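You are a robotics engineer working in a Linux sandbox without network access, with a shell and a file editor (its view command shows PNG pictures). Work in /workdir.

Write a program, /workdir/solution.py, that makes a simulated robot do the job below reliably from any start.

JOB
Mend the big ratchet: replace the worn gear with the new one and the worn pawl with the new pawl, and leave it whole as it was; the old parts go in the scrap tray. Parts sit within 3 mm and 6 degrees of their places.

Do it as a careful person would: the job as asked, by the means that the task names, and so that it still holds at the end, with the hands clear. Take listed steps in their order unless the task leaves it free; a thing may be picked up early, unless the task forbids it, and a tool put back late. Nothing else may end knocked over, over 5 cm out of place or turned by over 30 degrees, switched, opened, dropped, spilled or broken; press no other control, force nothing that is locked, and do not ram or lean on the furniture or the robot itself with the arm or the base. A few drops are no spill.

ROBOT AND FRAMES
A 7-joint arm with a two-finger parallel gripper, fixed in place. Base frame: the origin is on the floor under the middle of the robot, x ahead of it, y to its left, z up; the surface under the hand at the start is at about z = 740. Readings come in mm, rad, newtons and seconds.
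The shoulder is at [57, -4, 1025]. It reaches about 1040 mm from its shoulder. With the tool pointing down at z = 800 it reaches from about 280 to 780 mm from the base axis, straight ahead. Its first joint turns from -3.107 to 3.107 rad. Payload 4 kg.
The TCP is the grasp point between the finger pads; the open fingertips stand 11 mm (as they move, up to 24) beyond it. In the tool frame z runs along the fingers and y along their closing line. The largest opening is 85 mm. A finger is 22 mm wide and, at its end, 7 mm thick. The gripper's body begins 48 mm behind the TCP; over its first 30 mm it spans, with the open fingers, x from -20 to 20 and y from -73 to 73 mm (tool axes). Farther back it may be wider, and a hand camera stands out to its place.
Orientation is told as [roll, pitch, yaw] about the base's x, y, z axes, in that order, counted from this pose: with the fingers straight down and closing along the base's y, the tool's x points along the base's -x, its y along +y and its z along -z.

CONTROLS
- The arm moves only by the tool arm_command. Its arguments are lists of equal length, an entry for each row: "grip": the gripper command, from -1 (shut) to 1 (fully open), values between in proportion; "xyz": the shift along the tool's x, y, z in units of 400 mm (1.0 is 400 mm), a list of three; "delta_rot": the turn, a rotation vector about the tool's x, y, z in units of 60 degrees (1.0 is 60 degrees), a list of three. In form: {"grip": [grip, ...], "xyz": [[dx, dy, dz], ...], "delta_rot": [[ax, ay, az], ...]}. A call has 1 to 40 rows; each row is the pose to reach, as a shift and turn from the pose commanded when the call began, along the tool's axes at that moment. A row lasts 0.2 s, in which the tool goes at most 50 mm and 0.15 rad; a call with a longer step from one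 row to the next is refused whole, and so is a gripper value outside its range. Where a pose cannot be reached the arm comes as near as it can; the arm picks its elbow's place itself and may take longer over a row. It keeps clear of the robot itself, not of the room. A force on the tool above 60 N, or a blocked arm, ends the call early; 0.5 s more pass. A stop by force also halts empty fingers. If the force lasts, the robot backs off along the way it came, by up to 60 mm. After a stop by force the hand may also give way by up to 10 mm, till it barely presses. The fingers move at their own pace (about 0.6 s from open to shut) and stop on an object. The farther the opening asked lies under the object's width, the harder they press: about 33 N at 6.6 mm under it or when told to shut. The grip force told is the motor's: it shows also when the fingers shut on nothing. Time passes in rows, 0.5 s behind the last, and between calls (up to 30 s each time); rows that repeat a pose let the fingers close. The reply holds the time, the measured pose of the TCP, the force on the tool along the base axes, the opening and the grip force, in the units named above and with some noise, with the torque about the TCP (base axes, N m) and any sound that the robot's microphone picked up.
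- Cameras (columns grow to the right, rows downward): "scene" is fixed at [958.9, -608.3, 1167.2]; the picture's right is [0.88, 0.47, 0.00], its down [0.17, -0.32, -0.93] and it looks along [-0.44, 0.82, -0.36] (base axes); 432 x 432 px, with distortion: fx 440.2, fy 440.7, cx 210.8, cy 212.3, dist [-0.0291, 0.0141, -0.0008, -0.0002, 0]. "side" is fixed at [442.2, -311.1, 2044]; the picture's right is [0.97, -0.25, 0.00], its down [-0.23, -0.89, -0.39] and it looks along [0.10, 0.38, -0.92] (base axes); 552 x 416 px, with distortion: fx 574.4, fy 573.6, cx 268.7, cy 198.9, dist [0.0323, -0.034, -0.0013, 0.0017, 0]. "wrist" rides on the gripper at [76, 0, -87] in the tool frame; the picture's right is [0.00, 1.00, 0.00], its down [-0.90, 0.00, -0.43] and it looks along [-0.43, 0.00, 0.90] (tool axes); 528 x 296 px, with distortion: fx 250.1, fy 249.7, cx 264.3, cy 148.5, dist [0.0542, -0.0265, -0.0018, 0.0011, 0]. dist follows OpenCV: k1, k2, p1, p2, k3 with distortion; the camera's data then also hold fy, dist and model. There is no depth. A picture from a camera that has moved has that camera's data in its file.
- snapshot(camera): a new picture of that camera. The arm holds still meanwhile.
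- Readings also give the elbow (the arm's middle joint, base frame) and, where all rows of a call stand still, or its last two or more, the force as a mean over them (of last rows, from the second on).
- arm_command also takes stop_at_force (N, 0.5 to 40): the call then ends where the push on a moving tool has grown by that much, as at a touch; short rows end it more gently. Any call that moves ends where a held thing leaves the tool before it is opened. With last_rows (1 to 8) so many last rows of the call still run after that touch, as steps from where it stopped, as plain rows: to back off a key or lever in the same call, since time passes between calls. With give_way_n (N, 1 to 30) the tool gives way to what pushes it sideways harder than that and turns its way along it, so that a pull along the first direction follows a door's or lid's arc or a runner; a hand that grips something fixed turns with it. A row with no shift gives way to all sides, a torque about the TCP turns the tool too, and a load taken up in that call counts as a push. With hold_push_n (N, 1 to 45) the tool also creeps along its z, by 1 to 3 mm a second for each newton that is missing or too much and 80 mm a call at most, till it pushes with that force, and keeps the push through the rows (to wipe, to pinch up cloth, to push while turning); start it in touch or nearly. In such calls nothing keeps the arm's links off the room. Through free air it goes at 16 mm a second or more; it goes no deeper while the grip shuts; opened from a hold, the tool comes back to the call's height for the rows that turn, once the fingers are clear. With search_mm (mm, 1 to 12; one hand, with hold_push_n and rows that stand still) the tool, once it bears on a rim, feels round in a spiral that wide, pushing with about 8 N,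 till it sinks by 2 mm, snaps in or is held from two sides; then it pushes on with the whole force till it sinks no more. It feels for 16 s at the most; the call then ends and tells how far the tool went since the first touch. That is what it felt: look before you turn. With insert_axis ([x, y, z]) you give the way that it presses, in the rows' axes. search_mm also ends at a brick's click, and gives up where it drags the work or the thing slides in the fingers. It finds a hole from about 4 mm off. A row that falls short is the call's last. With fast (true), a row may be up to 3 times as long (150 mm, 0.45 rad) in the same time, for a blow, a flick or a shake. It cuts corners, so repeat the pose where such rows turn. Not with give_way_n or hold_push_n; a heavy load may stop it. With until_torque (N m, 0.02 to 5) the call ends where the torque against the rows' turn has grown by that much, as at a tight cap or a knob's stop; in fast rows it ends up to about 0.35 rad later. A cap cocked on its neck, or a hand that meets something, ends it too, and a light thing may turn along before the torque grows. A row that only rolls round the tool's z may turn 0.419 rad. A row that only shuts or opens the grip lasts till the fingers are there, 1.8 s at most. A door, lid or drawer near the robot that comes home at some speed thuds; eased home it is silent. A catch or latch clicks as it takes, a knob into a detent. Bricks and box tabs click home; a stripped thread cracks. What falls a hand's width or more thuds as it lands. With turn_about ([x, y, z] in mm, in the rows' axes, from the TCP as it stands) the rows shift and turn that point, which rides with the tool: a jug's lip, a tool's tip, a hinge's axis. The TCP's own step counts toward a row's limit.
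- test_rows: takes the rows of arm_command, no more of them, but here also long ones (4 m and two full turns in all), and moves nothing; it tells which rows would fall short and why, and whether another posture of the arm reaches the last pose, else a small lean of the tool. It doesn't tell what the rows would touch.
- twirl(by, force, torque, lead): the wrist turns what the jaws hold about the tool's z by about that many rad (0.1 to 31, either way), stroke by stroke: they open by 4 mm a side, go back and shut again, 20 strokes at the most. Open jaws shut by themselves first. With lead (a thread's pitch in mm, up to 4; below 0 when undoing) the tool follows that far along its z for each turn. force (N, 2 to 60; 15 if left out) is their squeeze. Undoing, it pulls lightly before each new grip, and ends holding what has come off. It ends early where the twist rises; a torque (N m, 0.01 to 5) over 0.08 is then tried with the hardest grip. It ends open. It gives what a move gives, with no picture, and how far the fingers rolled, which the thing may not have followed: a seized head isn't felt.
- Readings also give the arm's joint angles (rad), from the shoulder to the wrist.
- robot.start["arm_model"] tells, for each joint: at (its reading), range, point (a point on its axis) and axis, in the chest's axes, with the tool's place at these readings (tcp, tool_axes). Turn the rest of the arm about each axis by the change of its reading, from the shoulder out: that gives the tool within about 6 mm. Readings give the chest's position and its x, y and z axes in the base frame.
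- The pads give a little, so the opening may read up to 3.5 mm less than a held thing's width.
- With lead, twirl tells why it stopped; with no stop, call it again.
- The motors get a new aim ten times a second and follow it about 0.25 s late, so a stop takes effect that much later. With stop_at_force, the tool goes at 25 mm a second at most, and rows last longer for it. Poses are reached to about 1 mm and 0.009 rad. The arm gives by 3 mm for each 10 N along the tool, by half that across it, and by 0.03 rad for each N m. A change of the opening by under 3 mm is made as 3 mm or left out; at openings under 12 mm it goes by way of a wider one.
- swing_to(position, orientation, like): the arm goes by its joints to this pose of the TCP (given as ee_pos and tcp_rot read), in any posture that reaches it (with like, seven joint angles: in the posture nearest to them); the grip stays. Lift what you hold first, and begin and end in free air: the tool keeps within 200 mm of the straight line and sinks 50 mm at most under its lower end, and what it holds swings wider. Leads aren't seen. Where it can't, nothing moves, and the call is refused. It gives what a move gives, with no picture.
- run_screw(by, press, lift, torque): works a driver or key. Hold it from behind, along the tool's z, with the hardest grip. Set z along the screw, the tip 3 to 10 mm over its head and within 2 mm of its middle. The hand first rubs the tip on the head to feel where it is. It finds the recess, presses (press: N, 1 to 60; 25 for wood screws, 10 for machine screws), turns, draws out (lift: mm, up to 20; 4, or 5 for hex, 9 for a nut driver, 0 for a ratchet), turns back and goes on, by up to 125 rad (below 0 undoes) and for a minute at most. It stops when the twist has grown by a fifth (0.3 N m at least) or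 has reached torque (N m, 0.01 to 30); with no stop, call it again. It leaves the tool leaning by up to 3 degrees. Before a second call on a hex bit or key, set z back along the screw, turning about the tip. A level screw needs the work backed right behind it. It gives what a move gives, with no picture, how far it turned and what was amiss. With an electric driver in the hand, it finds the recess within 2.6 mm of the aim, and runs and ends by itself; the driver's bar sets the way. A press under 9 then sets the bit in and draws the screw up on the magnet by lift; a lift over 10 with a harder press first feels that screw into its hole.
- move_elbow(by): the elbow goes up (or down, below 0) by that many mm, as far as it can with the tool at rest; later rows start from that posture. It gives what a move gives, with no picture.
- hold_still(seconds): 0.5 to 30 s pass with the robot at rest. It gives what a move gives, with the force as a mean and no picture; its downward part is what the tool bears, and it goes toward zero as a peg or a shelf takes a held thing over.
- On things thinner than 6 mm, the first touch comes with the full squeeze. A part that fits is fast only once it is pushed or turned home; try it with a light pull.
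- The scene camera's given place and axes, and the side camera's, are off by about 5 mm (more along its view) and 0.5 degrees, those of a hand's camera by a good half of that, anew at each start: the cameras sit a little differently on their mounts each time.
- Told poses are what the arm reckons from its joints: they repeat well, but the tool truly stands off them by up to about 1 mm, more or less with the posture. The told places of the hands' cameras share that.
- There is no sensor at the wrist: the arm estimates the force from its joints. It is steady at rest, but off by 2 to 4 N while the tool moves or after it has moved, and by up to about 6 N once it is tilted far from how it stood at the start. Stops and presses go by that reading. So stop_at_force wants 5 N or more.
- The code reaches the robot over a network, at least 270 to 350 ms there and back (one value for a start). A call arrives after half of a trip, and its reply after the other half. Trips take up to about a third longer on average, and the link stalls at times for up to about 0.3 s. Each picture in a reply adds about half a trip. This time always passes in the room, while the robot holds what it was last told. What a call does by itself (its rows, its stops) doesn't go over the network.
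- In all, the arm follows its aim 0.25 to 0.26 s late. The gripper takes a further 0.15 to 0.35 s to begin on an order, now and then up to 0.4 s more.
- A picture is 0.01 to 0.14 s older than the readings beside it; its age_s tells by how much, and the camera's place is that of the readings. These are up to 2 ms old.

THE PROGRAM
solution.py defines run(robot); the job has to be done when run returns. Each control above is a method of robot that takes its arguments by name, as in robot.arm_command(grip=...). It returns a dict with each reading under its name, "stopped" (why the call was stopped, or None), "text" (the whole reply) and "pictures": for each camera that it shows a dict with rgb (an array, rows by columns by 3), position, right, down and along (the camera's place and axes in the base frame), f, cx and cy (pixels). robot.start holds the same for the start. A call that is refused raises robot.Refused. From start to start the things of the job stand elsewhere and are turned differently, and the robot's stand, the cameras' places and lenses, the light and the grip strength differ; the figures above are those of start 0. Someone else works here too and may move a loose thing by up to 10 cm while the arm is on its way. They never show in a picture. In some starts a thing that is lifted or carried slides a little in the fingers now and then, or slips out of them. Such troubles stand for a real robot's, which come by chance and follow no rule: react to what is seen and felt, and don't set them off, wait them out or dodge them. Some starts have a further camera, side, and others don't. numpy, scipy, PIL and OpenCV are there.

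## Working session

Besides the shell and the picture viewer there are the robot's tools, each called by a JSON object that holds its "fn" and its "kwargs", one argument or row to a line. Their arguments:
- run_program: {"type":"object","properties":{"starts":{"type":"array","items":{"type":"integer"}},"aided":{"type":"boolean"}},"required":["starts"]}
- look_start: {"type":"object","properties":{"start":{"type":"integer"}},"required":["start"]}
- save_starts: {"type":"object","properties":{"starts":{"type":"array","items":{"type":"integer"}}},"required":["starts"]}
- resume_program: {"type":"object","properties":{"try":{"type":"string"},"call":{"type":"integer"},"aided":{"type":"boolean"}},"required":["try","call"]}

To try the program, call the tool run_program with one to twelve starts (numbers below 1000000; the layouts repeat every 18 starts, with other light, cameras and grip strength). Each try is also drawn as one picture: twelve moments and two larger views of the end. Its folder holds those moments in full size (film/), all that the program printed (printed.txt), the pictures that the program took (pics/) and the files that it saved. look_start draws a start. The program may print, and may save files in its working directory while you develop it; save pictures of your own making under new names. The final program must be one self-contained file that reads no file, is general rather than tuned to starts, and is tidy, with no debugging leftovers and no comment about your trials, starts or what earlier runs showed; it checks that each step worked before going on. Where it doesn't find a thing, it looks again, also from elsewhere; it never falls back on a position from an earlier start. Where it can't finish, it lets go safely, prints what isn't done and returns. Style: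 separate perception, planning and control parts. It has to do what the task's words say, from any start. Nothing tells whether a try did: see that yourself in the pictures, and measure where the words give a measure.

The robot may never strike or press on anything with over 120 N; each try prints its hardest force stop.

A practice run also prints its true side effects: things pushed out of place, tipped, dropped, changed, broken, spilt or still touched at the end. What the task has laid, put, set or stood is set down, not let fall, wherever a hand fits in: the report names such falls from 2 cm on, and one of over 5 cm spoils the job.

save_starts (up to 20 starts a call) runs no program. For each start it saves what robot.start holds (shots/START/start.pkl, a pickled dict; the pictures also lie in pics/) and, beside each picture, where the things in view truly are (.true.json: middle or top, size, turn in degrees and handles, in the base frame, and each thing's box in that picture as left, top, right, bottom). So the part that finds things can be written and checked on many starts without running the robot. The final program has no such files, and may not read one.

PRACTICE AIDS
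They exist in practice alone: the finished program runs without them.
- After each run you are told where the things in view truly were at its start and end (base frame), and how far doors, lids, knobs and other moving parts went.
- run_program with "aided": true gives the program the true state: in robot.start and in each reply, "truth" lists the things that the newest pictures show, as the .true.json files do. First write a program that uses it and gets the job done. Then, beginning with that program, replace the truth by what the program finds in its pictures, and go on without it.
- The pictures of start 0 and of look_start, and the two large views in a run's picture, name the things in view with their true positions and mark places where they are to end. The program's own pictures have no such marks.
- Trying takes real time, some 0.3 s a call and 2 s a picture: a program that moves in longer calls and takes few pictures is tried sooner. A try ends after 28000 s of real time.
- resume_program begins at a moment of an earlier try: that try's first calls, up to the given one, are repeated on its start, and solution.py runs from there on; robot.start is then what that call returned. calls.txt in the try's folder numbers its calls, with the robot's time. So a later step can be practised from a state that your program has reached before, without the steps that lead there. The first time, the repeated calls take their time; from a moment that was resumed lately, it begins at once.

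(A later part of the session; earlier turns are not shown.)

View /tmp/a.png

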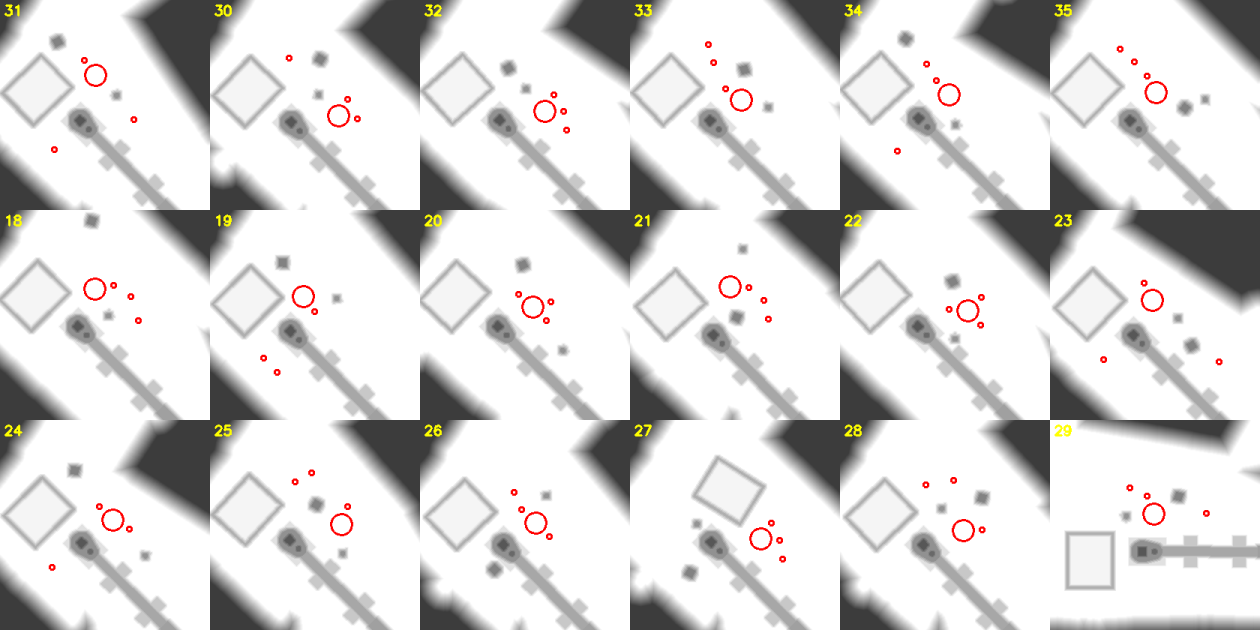

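```bash
cd /workdir; wc -l src/*.py; cat build.sh; cat src/s0_head.py src/s1_geometry.py
```

```text
   16 src/s0_head.py
  421 src/s1_geometry.py
  403 src/s2_perception.py
  381 src/s3_planning.py
  138 src/s4_control.py
  504 src/s5_job.py
 1863 total
#!/bin/bash
cd /workdir; if [ "$1" = final ]; then cat src/s*.py > solution.py; else cat src/s*.py dev/hook.py "$@" > solution.py; fi; python3 -m py_compile solution.py
"""Mend the big ratchet: swap its worn gear and pawl for the new ones and close it again.

The order is that of the leaflet: cover, gear and pawl out; pawl, gear and cover in.
Lengths are in mm and angles in rad. A pose is a 4 x 4 matrix in the base frame.
The parts of this file: geometry, perception, planning, control, and the job itself.
"""
import contextlib
import copy
from dataclasses import dataclass
from itertools import product

import cv2
import numpy as np
from scipy import ndimage
from scipy.spatial.transform import Rotation


# ======================================================================================
# Geometry: poses, the hand, and the shapes of the things
# ======================================================================================

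UP = np.array([0.0, 0.0, 1.0])
FINGERS_DOWN = np.diag([-1.0, 1.0, -1.0])
CAMERA_IN_TOOL = np.array([76.0, 0.0, -87.0])
FULL_OPENING = 85.0
BENCH_HEIGHT = 740.0        # as told; the job measures it by touch

# In the ratchet's frame the origin is on the bench under the gear, x along the handle.
POCKET_FLOOR = 17.0
HOUSING_TOP = 36.0
COVER_THICKNESS = 8.0
PAWL_OFFSET = 33.0
TRAY_FLOOR = 4.0


def pose(position=(0.0, 0.0, 0.0), yaw=0.0, pitch=0.0, roll=0.0):
    result = np.eye(4)
    result[:3, :3] = Rotation.from_euler("xyz", [roll, pitch, yaw]).as_matrix()
    result[:3, 3] = position
    return result


def tool_pose(position, yaw, pitch=0.0, roll=0.0):
    """The pose of the TCP, with the angles counted from fingers straight down."""
    result = pose(position, yaw, pitch, roll)
    result[:3, :3] = result[:3, :3] @ FINGERS_DOWN
    return result


def twisted(start, twist):
    """A pose shifted by twist[:3] and turned about its origin by twist[3:], in base axes."""
    result = start.copy()
    result[:3, :3] = Rotation.from_rotvec(twist[3:]).as_matrix() @ start[:3, :3]
    result[:3, 3] += twist[:3]
    return result


def raised(start, by):
    return pose(by * UP) @ start


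def at_height(start, z):
    return raised(start, z - start[2, 3])


def apply(frame, points):
    return np.asarray(points, float) @ frame[:3, :3].T + frame[:3, 3]


def yaw_of(frame):
    """The turn about the vertical, read from the y axis, which a tool's pitch leaves level."""
    return float(np.arctan2(-frame[0, 1], frame[1, 1]))


def tilt_of(frame):
    return float(np.arccos(np.clip(frame[2, 2], -1.0, 1.0)))


def wrapped(angle):
    return (angle + np.pi) % (2 * np.pi) - np.pi


def heading(angle):
    return np.array([np.cos(angle), np.sin(angle), 0.0])


def gap(one, other):
    """The level distance between two poses."""
    return float(np.linalg.norm(one[:2, 3] - other[:2, 3]))


def angle_between(one, other):
    return float(Rotation.from_matrix(one[:3, :3].T @ other[:3, :3]).magnitude())


def turns_of(start, count, sweep=2 * np.pi):
    """A pose turned about the vertical through its origin, in even steps."""
    return [twisted(start, np.r_[np.zeros(5), sweep * i / count]) for i in range(count)]


def finger_reach(opening):
    """How far the fingertips stand beyond the TCP; they swing on parallel links."""
    link, spread = 57.5, 37.0
    swing = spread - (FULL_OPENING - opening) / 2
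    return 11.7 + np.sqrt(link ** 2 - swing ** 2) - np.sqrt(link ** 2 - spread ** 2)


def finger_boxes(opening):
    """Pads, knuckles and links as (lowest corner, highest corner) in the tool frame."""
    half, tip = opening / 2, finger_reach(opening)
    one_side = [((-11, half, tip - 38), (11, half + 7, tip)),
                ((-8, half, tip - 38), (8, half + 13, tip - 4)),
                ((-14, half, tip - 58), (14, half + 16, tip - 33)),
                ((-19, half / 2, -78), (19, half + 12, tip - 52)),
                ((-20, half, -78), (20, half + 32, tip - 50))]
    mirror = np.array([1, -1, 1])
    return [(np.array(a) * flip, np.array(b) * flip) for a, b in one_side for flip in (1, mirror)]


def box_points(corner, opposite, spacing):
    axes = [np.linspace(a, b, int(abs(b - a) / spacing) + 2) for a, b in zip(corner, opposite)]
    return np.stack(np.meshgrid(*axes), -1).reshape(-1, 3)


def hand_points(opening):
    """Points that fill the fingers and, with a margin, the body, camera and wrist (tool frame)."""
    bulk = [((-46, -46, -170), (46, 46, -74)), ((44, -30, -180), (108, 30, -62)),
            ((-58, -58, -370), (58, 58, -170))]
    return np.vstack([box_points(a, b, 7.0) for a, b in finger_boxes(opening)]
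                     + [box_points(a, b, 24.0) for a, b in bulk])


def circle(radius, x=0.0, corners=40):
    angles = np.linspace(0, 2 * np.pi, corners, endpoint=False)
    return np.column_stack([x + radius * np.cos(angles), radius * np.sin(angles)])


def rectangle(x_low, x_high, half_width):
    return mirrored([(x_high, half_width), (x_low, half_width)])


def mirrored(upper_half):
    """A counter-clockwise outline from its half above the x axis, given from right to left."""
    half = np.array(upper_half, float)
    return np.vstack([half, half[::-1] * [1, -1]])


def hull(*outlines):
    return cv2.convexHull(np.vstack(outlines).astype(np.float32))[:, 0].astype(float)


def along_outline(outline, spacing):
    """Evenly spaced points of a closed outline, with its direction there."""
    sides = np.roll(outline, -1, 0) - outline
    lengths = np.linalg.norm(sides, axis=1)
    starts = np.cumsum(lengths) - lengths
    count = max(8, int(lengths.sum() / spacing))
    way = (np.arange(count) + 0.5) * lengths.sum() / count
    side = np.searchsorted(starts, way) - 1
    directions = sides[side] / lengths[side, None]
    return outline[side] + directions * (way - starts[side])[:, None], directions


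def on_level(points, z):
    return np.column_stack([points, np.full(len(points), float(z))])


def inside(outline, points):
    contour = outline.astype(np.float32)
    return np.array([cv2.pointPolygonTest(contour, (x, y), False) > 0
                     for x, y in points.tolist()], bool)


@dataclass
class Prism:
    """An upright convex block; holes are outlines in its top and bottom."""
    outline: np.ndarray
    low: float
    high: float
    colour: str
    holes: tuple = ()

    def corners(self):
        return np.vstack([on_level(self.outline, self.low), on_level(self.outline, self.high)])

    def side_normals(self):
        sides = np.roll(self.outline, -1, 0) - self.outline
        return on_level(sides[:, ::-1] * [1, -1] / np.linalg.norm(sides, axis=1)[:, None], 0)

    def hides(self, points, eye):
        """Which lines of sight from the points to the eye pass through the block."""
        normals = np.vstack([self.side_normals(), UP, -UP])
        limits = np.r_[np.sum(normals[:-2, :2] * self.outline, 1), self.high, -self.low] - 0.25
        beyond = points @ normals.T - limits
        rate = (eye - points) @ normals.T
        rate[np.abs(rate) < 1e-9] = 1e-9
        crossing = -beyond / rate
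        enters = np.where(rate < 0, crossing, 0.0).max(1)
        leaves = np.where(rate > 0, crossing, 1.0).min(1)
        return np.maximum(enters, 0.0) < leaves

    def face_points(self, spacing):
        """Points on all faces, and the outward normals there."""
        low, high = self.outline.min(0), self.outline.max(0)
        grid = np.mgrid[low[0] + spacing / 2:high[0]:spacing, low[1] + spacing / 2:high[1]:spacing]
        flat = grid.reshape(2, -1).T
        flat = flat[inside(self.outline, flat)]
        for hole in self.holes:
            flat = flat[~inside(hole, flat)]
        points = [on_level(flat, self.high), on_level(flat, self.low)]
        normals = [np.tile(UP, (len(flat), 1)), np.tile(-UP, (len(flat), 1))]
        rim, directions = along_outline(self.outline, spacing)
        for z in self.levels(spacing):
            points.append(on_level(rim, z))
            normals.append(on_level(directions[:, ::-1] * [1, -1], 0))
        return np.vstack(points), np.vstack(normals)

    def rim_points(self, spacing):
        """Points on the level edges, and the directions of the edges there."""
        rims = [(self.outline, self.high), (self.outline, self.low)]
        rims += [(hole, z) for hole in self.holes for z in (self.high, self.low)]
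        samples = [(along_outline(outline, spacing), z) for outline, z in rims]
        return (np.vstack([on_level(points, z) for (points, _), z in samples]),
                np.vstack([on_level(directions, 0) for (_, directions), _ in samples]))

    def flank_points(self, eye, spacing):
        """Points on the upright edges that bound the block as seen from the eye."""
        facing = np.sum(self.side_normals()[:, :2] * (eye[:2] - self.outline), 1) > 0
        corners = self.outline[facing != np.roll(facing, 1)]
        return np.vstack([on_level(corners, z) for z in self.levels(spacing)])

    def levels(self, spacing):
        count = max(1, int((self.high - self.low) / spacing))
        return self.low + (np.arange(count) + 0.5) * (self.high - self.low) / count

    def placed(self, x, z):
        shift = np.array([x, 0.0])
        return Prism(self.outline + shift, self.low + z, self.high + z, self.colour,
                     tuple(hole + shift for hole in self.holes))


class Shape:
    """A rigid thing made of prisms, with sample points on its edges and faces."""

    def __init__(self, prisms, spacing=1.5):
        self.prisms, self.spacing = prisms, spacing
        rims = [prism.rim_points(spacing) for prism in prisms]
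        faces = [prism.face_points(1.5 * spacing) for prism in prisms]
        self.rims, self.rim_directions = (np.vstack(part) for part in zip(*rims))
        self.faces, self.normals = (np.vstack(part) for part in zip(*faces))
        self.colours = np.concatenate([[prism.colour] * len(points)
                                       for prism, (points, _) in zip(prisms, faces)])
        self.corners = np.vstack([prism.corners() for prism in prisms])
        self.middle = (self.corners.min(0) + self.corners.max(0)) / 2
        self.height = float(self.corners[:, 2].max())

    def in_sight(self, points, eye):
        return ~np.any([prism.hides(points, eye) for prism in self.prisms], axis=0)

    def edges_seen(self, placed, eye):
        """The edge points that an eye sees and their directions, in the shape's frame."""
        eye = apply(np.linalg.inv(placed), eye)
        flanks = np.vstack([prism.flank_points(eye, self.spacing) for prism in self.prisms])
        points = np.vstack([self.rims, flanks])
        directions = np.vstack([self.rim_directions, np.tile(UP, (len(flanks), 1))])
        seen = self.in_sight(points, eye)
        return points[seen], directions[seen]

    def faces_seen(self, placed, eye):
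        """Face points whose colour can be foretold: points, colours and apparent areas.

        Steel looks grey only where it mirrors the room; elsewhere it mirrors the bench.
        """
        eye = apply(np.linalg.inv(placed), eye)
        rays = (eye - self.faces) / np.linalg.norm(eye - self.faces, axis=1)[:, None]
        facing = np.sum(rays * self.normals, 1)
        mirrored_up = (2 * facing[:, None] * self.normals - rays) @ placed[2, :3]
        told = (facing > 0.1) & (self.colours != "wood")
        told &= (self.colours != "grey") | (mirrored_up > 0.2)
        told[told] = self.in_sight(self.faces[told], eye)
        return self.faces[told], self.colours[told], facing[told]


def hidden(points, things, eye):
    """Which points are hidden from an eye by things (pairs of a shape and its pose)."""
    inverses = [(shape, np.linalg.inv(placed)) for shape, placed in things]
    return ~np.all([shape.in_sight(apply(inverse, points), apply(inverse, eye))
                    for shape, inverse in inverses], axis=0)


def gear_prisms(colour):
    return [Prism(circle(18.3), 0, 19, colour), Prism(circle(13.9), 19, 27, colour),
            Prism(rectangle(-9.4, 9.4, 9.4), 27, 50, colour)]


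def pawl_prisms(colour):
    body = mirrored([(9.4, 4.1), (4.0, 9.0), (-11.0, 12.0)])
    return [Prism(body, 0, 19, colour), Prism(circle(5.8, corners=20), 19, 43, colour)]


HEAD_OUTLINE = hull(circle(27.3), circle(18.3, 35.0))
POCKET_OUTLINE = mirrored([(42.9, 4.6), (37.4, 9.5), (20.6, 12.6)]
                          + [19.7 * heading(a)[:2] for a in np.linspace(0.55, 3.07, 20)])
COVER_PRISM = Prism(HEAD_OUTLINE, 0, COVER_THICKNESS, "grey",
                    (circle(14.6), circle(7.4, PAWL_OFFSET, 24)))
BLOCK_PRISM = Prism(rectangle(-34.5, 62.5, 35.5), 0, 12, "wood")
HOUSING_PRISM = Prism(HEAD_OUTLINE, 12, HOUSING_TOP, "grey", (POCKET_OUTLINE,))
HANDLE_PRISMS = [Prism(rectangle(54, 310, 11), 13, 35, "grey"),
                 Prism(rectangle(310, 442, 14), 10, 38, "grey"),
                 Prism(rectangle(114, 146, 40), 0, 22, "grey"),
                 Prism(rectangle(244, 276, 40), 0, 22, "grey")]


def closed_head_prisms(colour):
    square, pin = gear_prisms(colour)[2], pawl_prisms(colour)[1]
    return [BLOCK_PRISM, HOUSING_PRISM, COVER_PRISM.placed(0, HOUSING_TOP),
            square.placed(0, POCKET_FLOOR), pin.placed(PAWL_OFFSET, POCKET_FLOOR)]


WORN_HEAD = Shape(closed_head_prisms("rust"))
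MENDED_HEAD = Shape(closed_head_prisms("grey"))
EMPTY_HEAD = Shape([BLOCK_PRISM, HOUSING_PRISM])
RATCHET = Shape([BLOCK_PRISM, HOUSING_PRISM, Prism(HEAD_OUTLINE, 12, POCKET_FLOOR, "grey")]
                + HANDLE_PRISMS, 2.5)
TRAY_INSIDE = rectangle(-57.5, 57.5, 70)
TRAY = Shape([Prism(rectangle(-61.5, 61.5, 74), 0, 32, "red")], 5.0)
HOLLOW_TRAY = Shape([Prism(rectangle(-61.5, 61.5, 2) + [0, y], 0, 32, "red") for y in (-72, 72)]
                    + [Prism(rectangle(x - 2, x + 2, 70), 0, 32, "red") for x in (-59.5, 59.5)]
                    + [Prism(TRAY_INSIDE, 0, TRAY_FLOOR, "red")], 2.5)


@dataclass
class Pinch:
    """A spot by which a part can be held."""
    frames: list            # tool poses in the part's frame, with the spot as their origin
    width: float            # between the pads
    swivel: int = 180       # degrees by which the hand may pitch about the closing line


def across(height, width, turns, swivel=180):
    return Pinch(turns_of(tool_pose(height * UP, 0), turns), width, swivel)


def lengthwise(length):
    return Pinch([tool_pose(length / 2 * UP, 0, roll=side * np.pi / 2) for side in (1, -1)], length)


def by_the_ring():
    """With one finger in the cover's big hole and the other outside its rim."""
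    angles = np.radians(np.arange(75, 286, 15))
    return Pinch([tool_pose(18.5 * heading(angle) + 4 * UP, angle + side * np.pi / 2)
                  for angle in angles for side in (1, -1)], 17.7, 20)


@dataclass(eq=False)
class Part:
    """A loose part of the ratchet, and how it is held and seated."""
    name: str
    shape: Shape
    colour: str
    seat: np.ndarray        # its pose in the ratchet's frame
    pinches: tuple          # the first is the one to work with
    tip_height: float       # of the fingertips over its foot, when it is held standing
    symmetry: int           # how often it looks the same in a full turn

    @property
    def flat(self):
        return self.shape.height < 10


def gear(name, colour):
    return Part(name, Shape(gear_prisms(colour), 1.3), colour, pose([0, 0, POCKET_FLOOR]),
                (across(43.0, 19.0, 4, 110), across(9.5, 37.0, 24), lengthwise(50.0)),
                tip_height=29.0, symmetry=4)


def pawl(name, colour):
    return Part(name, Shape(pawl_prisms(colour), 1.0), colour, pose([PAWL_OFFSET, 0, POCKET_FLOOR]),
                (across(35.5, 12.0, 36, 110), across(9.5, 22.0, 4), lengthwise(43.0)),
                tip_height=21.0, symmetry=1)


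WORN_GEAR, NEW_GEAR = gear("worn gear", "rust"), gear("new gear", "grey")
WORN_PAWL, NEW_PAWL = pawl("worn pawl", "rust"), pawl("new pawl", "grey")
COVER = Part("cover", Shape([COVER_PRISM]), "grey", pose([0, 0, HOUSING_TOP]),
             (across(4.0, 55.0, 2), by_the_ring()), tip_height=1.5, symmetry=1)


class Relief:
    """Heights on a square grid over the bench; its rows run along y."""
    CELL = 2.0
    SIZE = 500

    def __init__(self, middle, heights):
        self.middle = middle
        self.corner = middle[:2] - self.CELL * self.SIZE / 2
        self.heights = np.array(np.broadcast_to(heights, (self.SIZE, self.SIZE)), np.float32)

    def points(self):
        """The middles of all cells, at their heights."""
        line = self.CELL * np.arange(self.SIZE)
        return np.dstack([*np.meshgrid(line + self.corner[0], line + self.corner[1]), self.heights])

    def cells(self, points):
        places = np.rint((points[..., :2] - self.corner) / self.CELL)
        return np.clip(places, 0, self.SIZE - 1).astype(np.int32)

    def under(self, points):
        cells = self.cells(points)
        return self.heights[cells[..., 1], cells[..., 0]]

    def add(self, shape, placed):
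        for prism in shape.prisms:
            corners = apply(placed, prism.corners())
            mask = np.zeros(self.heights.shape, np.uint8)
            cv2.fillConvexPoly(mask, cv2.convexHull(self.cells(corners)), 1)
            for hole in prism.holes:
                cv2.fillPoly(mask, [self.cells(apply(placed, on_level(hole, prism.high)))], 0)
            self.heights[mask > 0] = np.maximum(self.heights[mask > 0], corners[:, 2].max())

    def widened(self, by):
        """The relief with every thing wider by some mm, or narrower if that is below 0."""
        size = 2 * round(abs(by) / self.CELL) + 1
        disc = cv2.getStructuringElement(cv2.MORPH_ELLIPSE, (size, size))
        return Relief(self.middle, (cv2.dilate if by > 0 else cv2.erode)(self.heights, disc))

    def sloped(self, steepness):
        """The relief with its walls turned into steep slopes, so that nearness shows as height."""
        heights = self.heights
        for _ in range(8):
            around = cv2.dilate(heights, np.ones((3, 3), np.uint8))
            heights = np.maximum(heights, around - steepness * self.CELL)
        return Relief(self.middle, heights)

    def clearance(self, points):
        """How far the points along the last but one axis could sink before one of them touches."""
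        return (points[..., 2] - self.under(points)).min(-1)
```

```bash
cd /workdir; cat src/s2_perception.py
```

```text
# ======================================================================================
# Perception: colour classes, and fitting the shapes to pictures
# ======================================================================================

# Log colour ratios (red to green, green to blue) counted from those of the bench's wood.
# They change little with shadow, exposure or a camera's colour cast. Glare turns red to pink.
PALETTE = {"wood": [(0.01, 0.01)], "grey": [(-0.18, -0.31)], "cloth": [(-0.2, -0.05)],
           "rust": [(0.25, 0.02)], "red": [(0.7, -0.25), (0.38, -0.3)]}


def colour_shares(rgb):
    """For each colour of the palette, how much each pixel has of it (0 to 1)."""
    logs = np.log(cv2.GaussianBlur(rgb.astype(np.float32), (0, 0), 0.9) + 5.0)
    warmth, yellowness = logs[..., 0] - logs[..., 1], logs[..., 1] - logs[..., 2]
    wood = (warmth > 0.03) & (warmth < 0.3) & (yellowness > 0.2) & (logs[..., 1] > 3.8)
    warmth, yellowness = (ratio - (np.median(ratio[wood]) if wood.sum() > 500 else usual)
                          for ratio, usual in ((warmth, 0.15), (yellowness, 0.35)))
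    distances = np.stack([np.min([np.hypot(warmth - a, yellowness - b) for a, b in shades], axis=0)
                          for shades in PALETTE.values()])
    distances[list(PALETTE).index("cloth")] += 0.04
    weights = np.exp((distances.min(0) - distances) / 0.04)
    return dict(zip(PALETTE, (weights / weights.sum(0)).astype(np.float32)))


def sample(image, pixels):
    """An image's values at any array of (column, row) places, interpolated."""
    flat = pixels.reshape(-1, 2).astype(np.float32)
    width = 4096
    padded = np.zeros((-(-max(len(flat), 1) // width) * width, 2), np.float32)
    padded[:len(flat)] = flat
    values = cv2.remap(image, padded.reshape(-1, width, 2), None, cv2.INTER_LINEAR)
    return values.reshape(len(padded), -1)[:len(flat)].reshape(pixels.shape[:-1] + image.shape[2:])


class View:
    """One picture with its camera, its colours and its edges.

    mount is a twist in the camera's axes that corrects its told pose. It is shared by all
    views of a camera. tool and opening, if given, tell where the fingers cover the picture.
    """

    def __init__(self, picture, mount, tool=None, opening=None):
        self.told = np.eye(4)
        self.told[:3] = np.column_stack([picture[key] for key in
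                                         ("right", "down", "along", "position")])
        self.mount, self.tool = mount, tool
        self.focal = np.array([picture["f"], picture.get("fy", picture["f"])], float)
        self.centre = np.array([picture["cx"], picture["cy"]], float)
        self.distortion = np.array(picture.get("dist", np.zeros(5)), float)
        self.colours = colour_shares(picture["rgb"])
        self.measure_edges(picture["rgb"])
        self.usable = np.zeros(picture["rgb"].shape[:2], np.float32)
        self.usable[2:-2, 2:-2] = 1
        if tool is not None:
            self.mask_fingers(opening)

    def measure_edges(self, rgb):
        logs = cv2.GaussianBlur(np.log(rgb.astype(np.float32) + 16.0), (0, 0), 0.7)
        red, green, blue = cv2.split(logs)
        channels = cv2.merge([logs.mean(2), 1.5 * (red - green), 1.5 * (green - blue)])
        self.slope_x = cv2.Scharr(channels, cv2.CV_32F, 1, 0) / 32
        self.slope_y = cv2.Scharr(channels, cv2.CV_32F, 0, 1) / 32
        xx, yy = (self.slope_x ** 2).sum(2), (self.slope_y ** 2).sum(2)
        xy = (self.slope_x * self.slope_y).sum(2)
        # The edges' directions as doubled angles, so that their polarity does not count.
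        field = cv2.merge([xx - yy, 2 * xy]) / (xx + yy + 0.04 ** 2)[..., None]
        self.edge_field = cv2.GaussianBlur(field, (0, 0), 0.8)

    def mask_fingers(self, opening):
        fingers = np.zeros(self.usable.shape, np.uint8)
        for corner, opposite in finger_boxes(opening):
            self.paint(fingers, apply(self.tool, box_points(corner, opposite, 6.0)))
        self.usable[cv2.dilate(fingers, np.ones((5, 5), np.uint8)) > 0] = 0

    def paint(self, mask, points):
        """Mark in a mask what a convex body with these points covers."""
        pixels, ahead = self.project(points)
        if ahead.sum() > 2:
            cv2.fillConvexPoly(mask, cv2.convexHull(pixels[ahead].round().astype(np.int32)), 1)

    def covered(self, known, colour=None):
        """The pixels of known things (pairs of a shape and its pose), or of one colour of them."""
        mask = np.zeros(self.usable.shape, np.uint8)
        for shape, placed in known:
            for prism in shape.prisms:
                if colour in (None, prism.colour):
                    self.paint(mask, apply(placed, prism.rim_points(4.0)[0]))
        return cv2.dilate(mask, np.ones((5, 5), np.uint8)) > 0

    def traced(self, pixels, normals):
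        """A mask of the lines that run through these edge points."""
        mask = np.zeros(self.usable.shape, np.uint8)
        strokes = pixels[:, None] + normals[:, None, ::-1] * [[2, -2], [-2, 2]]
        cv2.polylines(mask, strokes.round().astype(np.int32), False, 1, 2)
        return mask.astype(np.float32)

    def apart_from(self, known, blur=0.0):
        """This view with the edges and colours of known things toned down, and maybe blurred."""
        view = copy.copy(self)
        outlines = self.traced(*self.edges_of_all(known)[1:])
        view.edge_field = self.edge_field * (self.usable * (1 - 0.8 * outlines))[..., None]
        if blur:
            view.edge_field = blur * cv2.GaussianBlur(view.edge_field, (0, 0), blur)
        view.colours = {colour: np.where(self.covered(known, colour), share / 2, share)
                        for colour, share in self.colours.items()}
        return view

    def frame(self, mount=None):
        return self.told @ twisted(np.eye(4), self.mount if mount is None else mount)

    @property
    def eye(self):
        return self.frame()[:3, 3]

    def project(self, points, mount=None):
        """The pixels of points, and which of the points lie in front of the lens."""
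        local = apply(np.linalg.inv(self.frame(mount)), points)
        flat = local[..., :2] / np.maximum(local[..., 2:], 1.0)
        ahead = (local[..., 2] > 1.0) & (np.abs(flat).max(-1) < 1.4)
        x, y = np.moveaxis(np.clip(flat, -1.4, 1.4), -1, 0)
        k1, k2, p1, p2, k3 = self.distortion
        r2 = x * x + y * y
        radial = 1 + np.minimum(r2, 2.0) * (k1 + np.minimum(r2, 2.0) * (k2 + r2 * k3))
        bent = np.stack([x * radial + 2 * p1 * x * y + p2 * (r2 + 2 * x * x),
                         y * radial + p1 * (r2 + 2 * y * y) + 2 * p2 * x * y], -1)
        return bent * self.focal + self.centre, ahead

    def shows(self, points):
        pixels, ahead = self.project(points)
        return ahead & (sample(self.usable, pixels) > 0.9)

    def plane(self, z):
        """For each pixel, the point at height z that it shows."""
        rows, columns = self.usable.shape
        flat = (np.dstack(np.meshgrid(range(columns), range(rows))) - self.centre) / self.focal
        flat = cv2.undistortPoints(flat.reshape(-1, 1, 2), np.eye(3), self.distortion)[:, 0]
        rays = (on_level(flat, 1) @ self.frame()[:3, :3].T).reshape(rows, columns, 3)
        return self.eye + rays * (z - self.eye[2]) / np.minimum(rays[..., 2:], -1e-3)

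    def blobs(self, colour, z, smallest, largest, among=True):
        """Patches of a colour among some pixels, taken to lie at height z: (middle, area)."""
        mask = (self.colours[colour] * self.usable > 0.5) & among
        for tidying in (cv2.MORPH_CLOSE, cv2.MORPH_OPEN):
            mask = cv2.morphologyEx(mask.astype(np.uint8), tidying, np.ones((3, 3), np.uint8))
        _, _, stats, middles = cv2.connectedComponentsWithStats(mask)
        plane = self.plane(z)
        pixel_areas = np.abs(np.cross(*np.gradient(plane, axis=(0, 1)))[..., 2])
        columns, rows = middles[1:].round().astype(int).T
        areas = stats[1:, cv2.CC_STAT_AREA] * pixel_areas[rows, columns]
        return [(point, area) for point, area in zip(plane[rows, columns], areas)
                if smallest <= area <= largest]

    def edges_of(self, shape, placed):
        """A shape's edge points in this picture: own frame, pixels, unit normals."""
        points, directions = shape.edges_seen(placed, self.eye)
        pixels = self.project(apply(placed, points))[0]
        tangents = self.project(apply(placed, points + 0.1 * directions))[0] - pixels
        lengths = np.linalg.norm(tangents, axis=1)
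        keep = self.shows(apply(placed, points)) & (lengths > 0.35 * np.median(lengths))
        return points[keep], pixels[keep], (tangents[:, ::-1] * [1, -1])[keep] / lengths[keep, None]

    def edges_of_all(self, things):
        """The edge points that things do not hide from each other: base frame, pixels, normals."""
        edges = [(self.edges_of(shape, placed), placed) for shape, placed in things]
        points, pixels, normals = (np.vstack(part) for part in zip(
            *[(apply(placed, points), pixels, normals) for (points, pixels, normals), placed in edges]))
        seen = ~hidden(points, things, self.eye)
        return points[seen], pixels[seen], normals[seen]

    def edge_strengths(self, pixels, normals):
        """How clearly an edge with its normal shows at each pixel (-1 to 1)."""
        x, y = normals.T
        return np.sum(sample(self.edge_field, pixels) * np.column_stack([x * x - y * y, 2 * x * y]), -1)

    def nearest_edges(self, pixels, normals, reach):
        """Along each normal, the offset (px) of the likeliest edge and the trust in it."""
        steps = np.arange(-reach - 1, reach + 1.01, 0.5)
        places = pixels[:, None] + steps[None, :, None] * normals[:, None]
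        slope_x, slope_y = sample(self.slope_x, places), sample(self.slope_y, places)
        nx, ny = normals[:, 0, None, None], normals[:, 1, None, None]
        across = np.linalg.norm(slope_x * nx + slope_y * ny, axis=2)
        along = np.linalg.norm(slope_x * ny - slope_y * nx, axis=2)
        before, middle, after = across[:, :-2], across[:, 1:-1], across[:, 2:]
        peaks = (middle >= before) & (middle > after) & (middle > 1.2 * along[:, 1:-1])
        strength = peaks * middle ** 2 / (middle ** 2 + 0.04 ** 2)
        best = np.argmax(strength * np.exp(-(steps[1:-1] / reach) ** 2), axis=1)
        before, middle, after, strength = (values[np.arange(len(best)), best]
                                           for values in (before, middle, after, strength))
        between = 0.25 * (after - before) / np.maximum(2 * middle - before - after, 1e-6)
        return steps[1:-1][best] + np.clip(between, -0.5, 0.5), strength


def match_scores(shape, placed, views, shifts):
    """How well a shape's edges and colours match the views, for each shift of its pose."""
    edge_sum, colour_sum = np.zeros(len(shifts)), np.zeros(len(shifts))
    edge_count = colour_area = 0.0
    for view in views:
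        points, _, normals = view.edges_of(shape, placed)
        pixels = shifted_pixels(view, apply(placed, points), shifts)
        edge_sum += view.edge_strengths(pixels, normals).sum(1)
        edge_count += len(points)
        points, colours, areas = shape.faces_seen(placed, view.eye)
        points = apply(placed, points)
        shown = view.shows(points)
        for colour in np.unique(colours[shown]):
            chosen = shown & (colours == colour)
            shares = sample(view.colours[colour], shifted_pixels(view, points[chosen], shifts))
            colour_sum += shares @ areas[chosen]
            colour_area += areas[chosen].sum()
    return edge_sum / max(edge_count, 40.0), colour_sum / max(colour_area, 15.0)


def shifted_pixels(view, points, shifts):
    """The pixels of points after each of the shifts; the lens's distortion is held fixed."""
    frame = view.frame()
    local = apply(np.linalg.inv(frame), points)
    bend = view.project(points)[0] - view.focal * local[:, :2] / local[:, 2:]
    moved = local.astype(np.float32) + (shifts @ frame[:3, :3]).astype(np.float32)[:, None]
    return moved[..., :2] / moved[..., 2:] * view.focal.astype(np.float32) + bend.astype(np.float32)


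@dataclass
class Fit:
    """A pose found for a shape, and how well edges and colours bear it out (0 to 1)."""
    pose: np.ndarray
    edges: float
    colour: float

    @property
    def score(self):
        return self.edges * (0.5 + self.colour)


def rated(shape, placed, views):
    edges, colour = match_scores(shape, placed, views, np.zeros((1, 3)))
    return Fit(placed, float(edges[0]), float(colour[0]))


def judged(shape, placed, views, known):
    """Rate a pose amid known things.

    Edges that those hide or share tell nothing. Their own edges count against the pose
    where they show although the shape would hide them.
    """
    evidence = telling = total = 0.0
    for view in views:
        points, pixels, normals = view.edges_of(shape, placed)
        others, other_pixels, other_normals = view.edges_of_all(known)
        behind = hidden(others, [(shape, placed)], view.eye)
        shared = sample(view.traced(other_pixels[~behind], other_normals[~behind]), pixels) > 0.5
        own = ~shared & ~hidden(apply(placed, points), known, view.eye)
        behind &= sample(view.traced(pixels, normals), other_pixels) < 0.1
        evidence += (view.edge_strengths(pixels, normals)[own].sum()
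                     - view.edge_strengths(other_pixels, other_normals)[behind].sum())
        telling += own.sum()
        total += len(shape.edges_seen(placed, view.eye)[0])
    return Fit(placed, evidence / max(telling, 0.4 * total), rated(shape, placed, views).colour)


def level_shifts(radius, step):
    line = np.arange(-np.ceil(radius / step), np.ceil(radius / step) + 1) * step
    shifts = on_level(np.stack(np.meshgrid(line, line), -1).reshape(-1, 2), 0)
    return shifts[np.linalg.norm(shifts, axis=1) <= radius + 0.01]


def search(shape, guesses, views, shifts, supports=None):
    """The best shift for each guessed pose, the best matches first.

    With a relief of supports, each shifted pose is also raised or lowered till it rests on them.
    """
    fits = []
    for guess in guesses:
        tried = shifts
        if supports:
            points = apply(guess, shape.rims[::3]) + shifts[:, None]
            tried = shifts - supports.clearance(points)[:, None] * UP
        edges, colour = match_scores(shape, guess, views, tried)
        best = int(np.argmax(edges + 0.5 * colour))
        fits.append(Fit(pose(tried[best]) @ guess, float(edges[best]), float(colour[best])))
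    return sorted(fits, key=lambda fit: -fit.score)


ON_A_LEVEL = np.array([10.0, 10.0, 0.0, 0.0, 0.0, 0.3])
IN_SPACE = np.array([8.0, 8.0, 8.0, 0.3, 0.3, 0.3])
MOUNT_PLAY = np.array([3.0, 3.0, 3.0, 0.005, 0.005, 0.005])


def align(sightings, start, play, mount_play=np.zeros(6), reaches=(3.0, 2.0, 1.5, 1.5)):
    """Move a pose, and the camera's mount if it has play, until the edges lie on the pictures'.

    sightings are pairs of a shape and a view. The plays are the expected errors of the six
    parts of each twist; a part without play stays as it is. Returns the pose and the mount.
    """
    plays = np.r_[play, mount_play]
    free = np.flatnonzero(plays)
    state = np.r_[np.zeros(6), sightings[0][1].mount]
    for reach in reaches:
        placed = twisted(start, state[:6])
        rows, misses = [np.diag(1 / plays[free])], [-state[free] / plays[free]]
        for shape, view in sightings:
            points, _, normals = view.edges_of(shape, placed)

            def pixels_at(values):
                return view.project(apply(twisted(start, values[:6]), points), values[6:])[0]

            pixels = pixels_at(state)
            offsets, trust = view.nearest_edges(pixels, normals, reach)
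            rates = np.column_stack([
                np.sum((pixels_at(state + 0.01 * plays * (np.arange(12) == i)) - pixels) * normals, 1)
                / (0.01 * plays[i]) for i in free])
            weights = np.sqrt(trust / (1 + (2 * offsets / reach) ** 2) * 60 / max(len(points), 60))
            rows.append(rates * weights[:, None])
            misses.append(offsets * weights)
        state[free] += np.linalg.lstsq(np.vstack(rows), np.concatenate(misses), rcond=None)[0]
    return twisted(start, state[:6]), state[6:]


def refined(shape, start, views, play=ON_A_LEVEL, reaches=(3.0, 2.0, 1.5, 1.5)):
    placed, _ = align([(shape, view) for view in views], start, play, reaches=reaches)
    return rated(shape, placed, views)


def best_of(fits):
    return max(fits, key=lambda fit: fit.score, default=None)


def locate(shape, guesses, views, shifts, supports=None, tries=3):
    """The best level fit of a shape near any of the guessed poses."""
    rough = search(shape, guesses, views, shifts, supports)[:tries]
    return best_of(refined(shape, fit.pose, views) for fit in rough)


def first_calibration(shape, guess, views):
    """A rough pose and mount from views taken from opposite sides, each fitted on its own."""
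    own = [locate(shape, [guess], [view], level_shifts(16, 1.5)).pose for view in views]
    rows = [np.hstack([np.eye(3), -view.told[:3, :3]])[:2] for view in views]
    prior = np.hstack([np.zeros((3, 3)), 0.2 * np.eye(3)])
    solution = np.linalg.lstsq(np.vstack(rows + [prior]),
                               np.concatenate([placed[:2, 3] for placed in own] + [np.zeros(3)]),
                               rcond=None)[0]
    return pose([*solution[:2], guess[2, 3]], yaw_of(own[0])), np.r_[solution[3:], np.zeros(3)]


def find_head(view, bench_height):
    """The ratchet's head among the rust-coloured patches of a view, or None."""
    best = best_of(locate(WORN_HEAD, turns_of(pose([*point[:2], bench_height]), 24), [view],
                          level_shifts(24, 3), tries=2)
                   for point, _ in view.blobs("rust", bench_height + 55, 150, 3000))
    return best if best and best.edges > 0.35 and best.colour > 0.5 else None


def find_tray(view, bench_height):
    """The scrap tray among the red patches of a view, or None."""
    best = best_of(locate(TRAY, turns_of(pose([*point[:2], bench_height]), 18, np.pi), [view],
                          level_shifts(48, 4), tries=2)
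                   for point, _ in view.blobs("red", bench_height + 15, 5000, 60000))
    return best if best and best.edges > 0.35 and best.colour > 0.6 else None


def centred(part, turned, point):
    """A pose of a part, shifted so that the part's middle is at a point."""
    return pose(point - apply(turned, part.shape.middle)) @ turned


def find_standing(part, point, views, supports, step):
    """The best fit of a part that stands upright near a point."""
    turns = turns_of(pose(), round(72 / step / part.symmetry), 2 * np.pi / part.symmetry)
    return locate(part.shape, [centred(part, turned, point) for turned in turns], views,
                  level_shifts(11 * step, step), supports)


def tumbled_turns(part):
    """The orientations in which a part may come to lie, in even steps."""
    step = np.radians(18)
    spins = turns_of(pose(), 20 if part.flat else 8 // part.symmetry, 2 * np.pi / part.symmetry)
    for tilt in step * np.arange(5 if part.flat else 11):
        for towards in turns_of(pose(pitch=tilt), max(1, round(2 * np.pi * np.sin(tilt) / step))):
            yield from (towards @ spin for spin in spins)


def find_tumbled(part, point, views, supports, known):
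    """The best fit of a part that lies near a point in any way. The last two views look aslant."""
    coarse = Shape(part.shape.prisms, 3.5)
    rough = search(coarse, [centred(part, turned, point) for turned in tumbled_turns(part)],
                   [view.apart_from(known, 2.2) for view in views[-2:]], level_shifts(33, 3), supports)
    toned = [view.apart_from(known) for view in views]
    better = sorted((refined(coarse, fit.pose, toned, IN_SPACE, (7, 5, 4, 3, 2)) for fit in rough[:40]),
                    key=lambda fit: -fit.score)
    fine = [refined(part.shape, fit.pose, views, IN_SPACE, (4, 3, 2, 2, 1.5, 1.5)) for fit in better[:8]]
    return best_of(judged(part.shape, fit.pose, views, known) for fit in fine)


def find_slide(part, expected, view):
    """By how many mm a held part hangs lower in the fingers than expected."""
    fit = search(part.shape, [expected], [view], np.outer(np.arange(-24, 2, 0.5), UP))[0]
    return expected[2, 3] - fit.pose[2, 3]


def bare_bench(views, points):
    """At which points of the bench's plane any of the views sees wood."""
    return np.any([view.shows(points) & (sample(view.colours["wood"], view.project(points)[0]) > 0.6)
                   for view in views], axis=0)
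```

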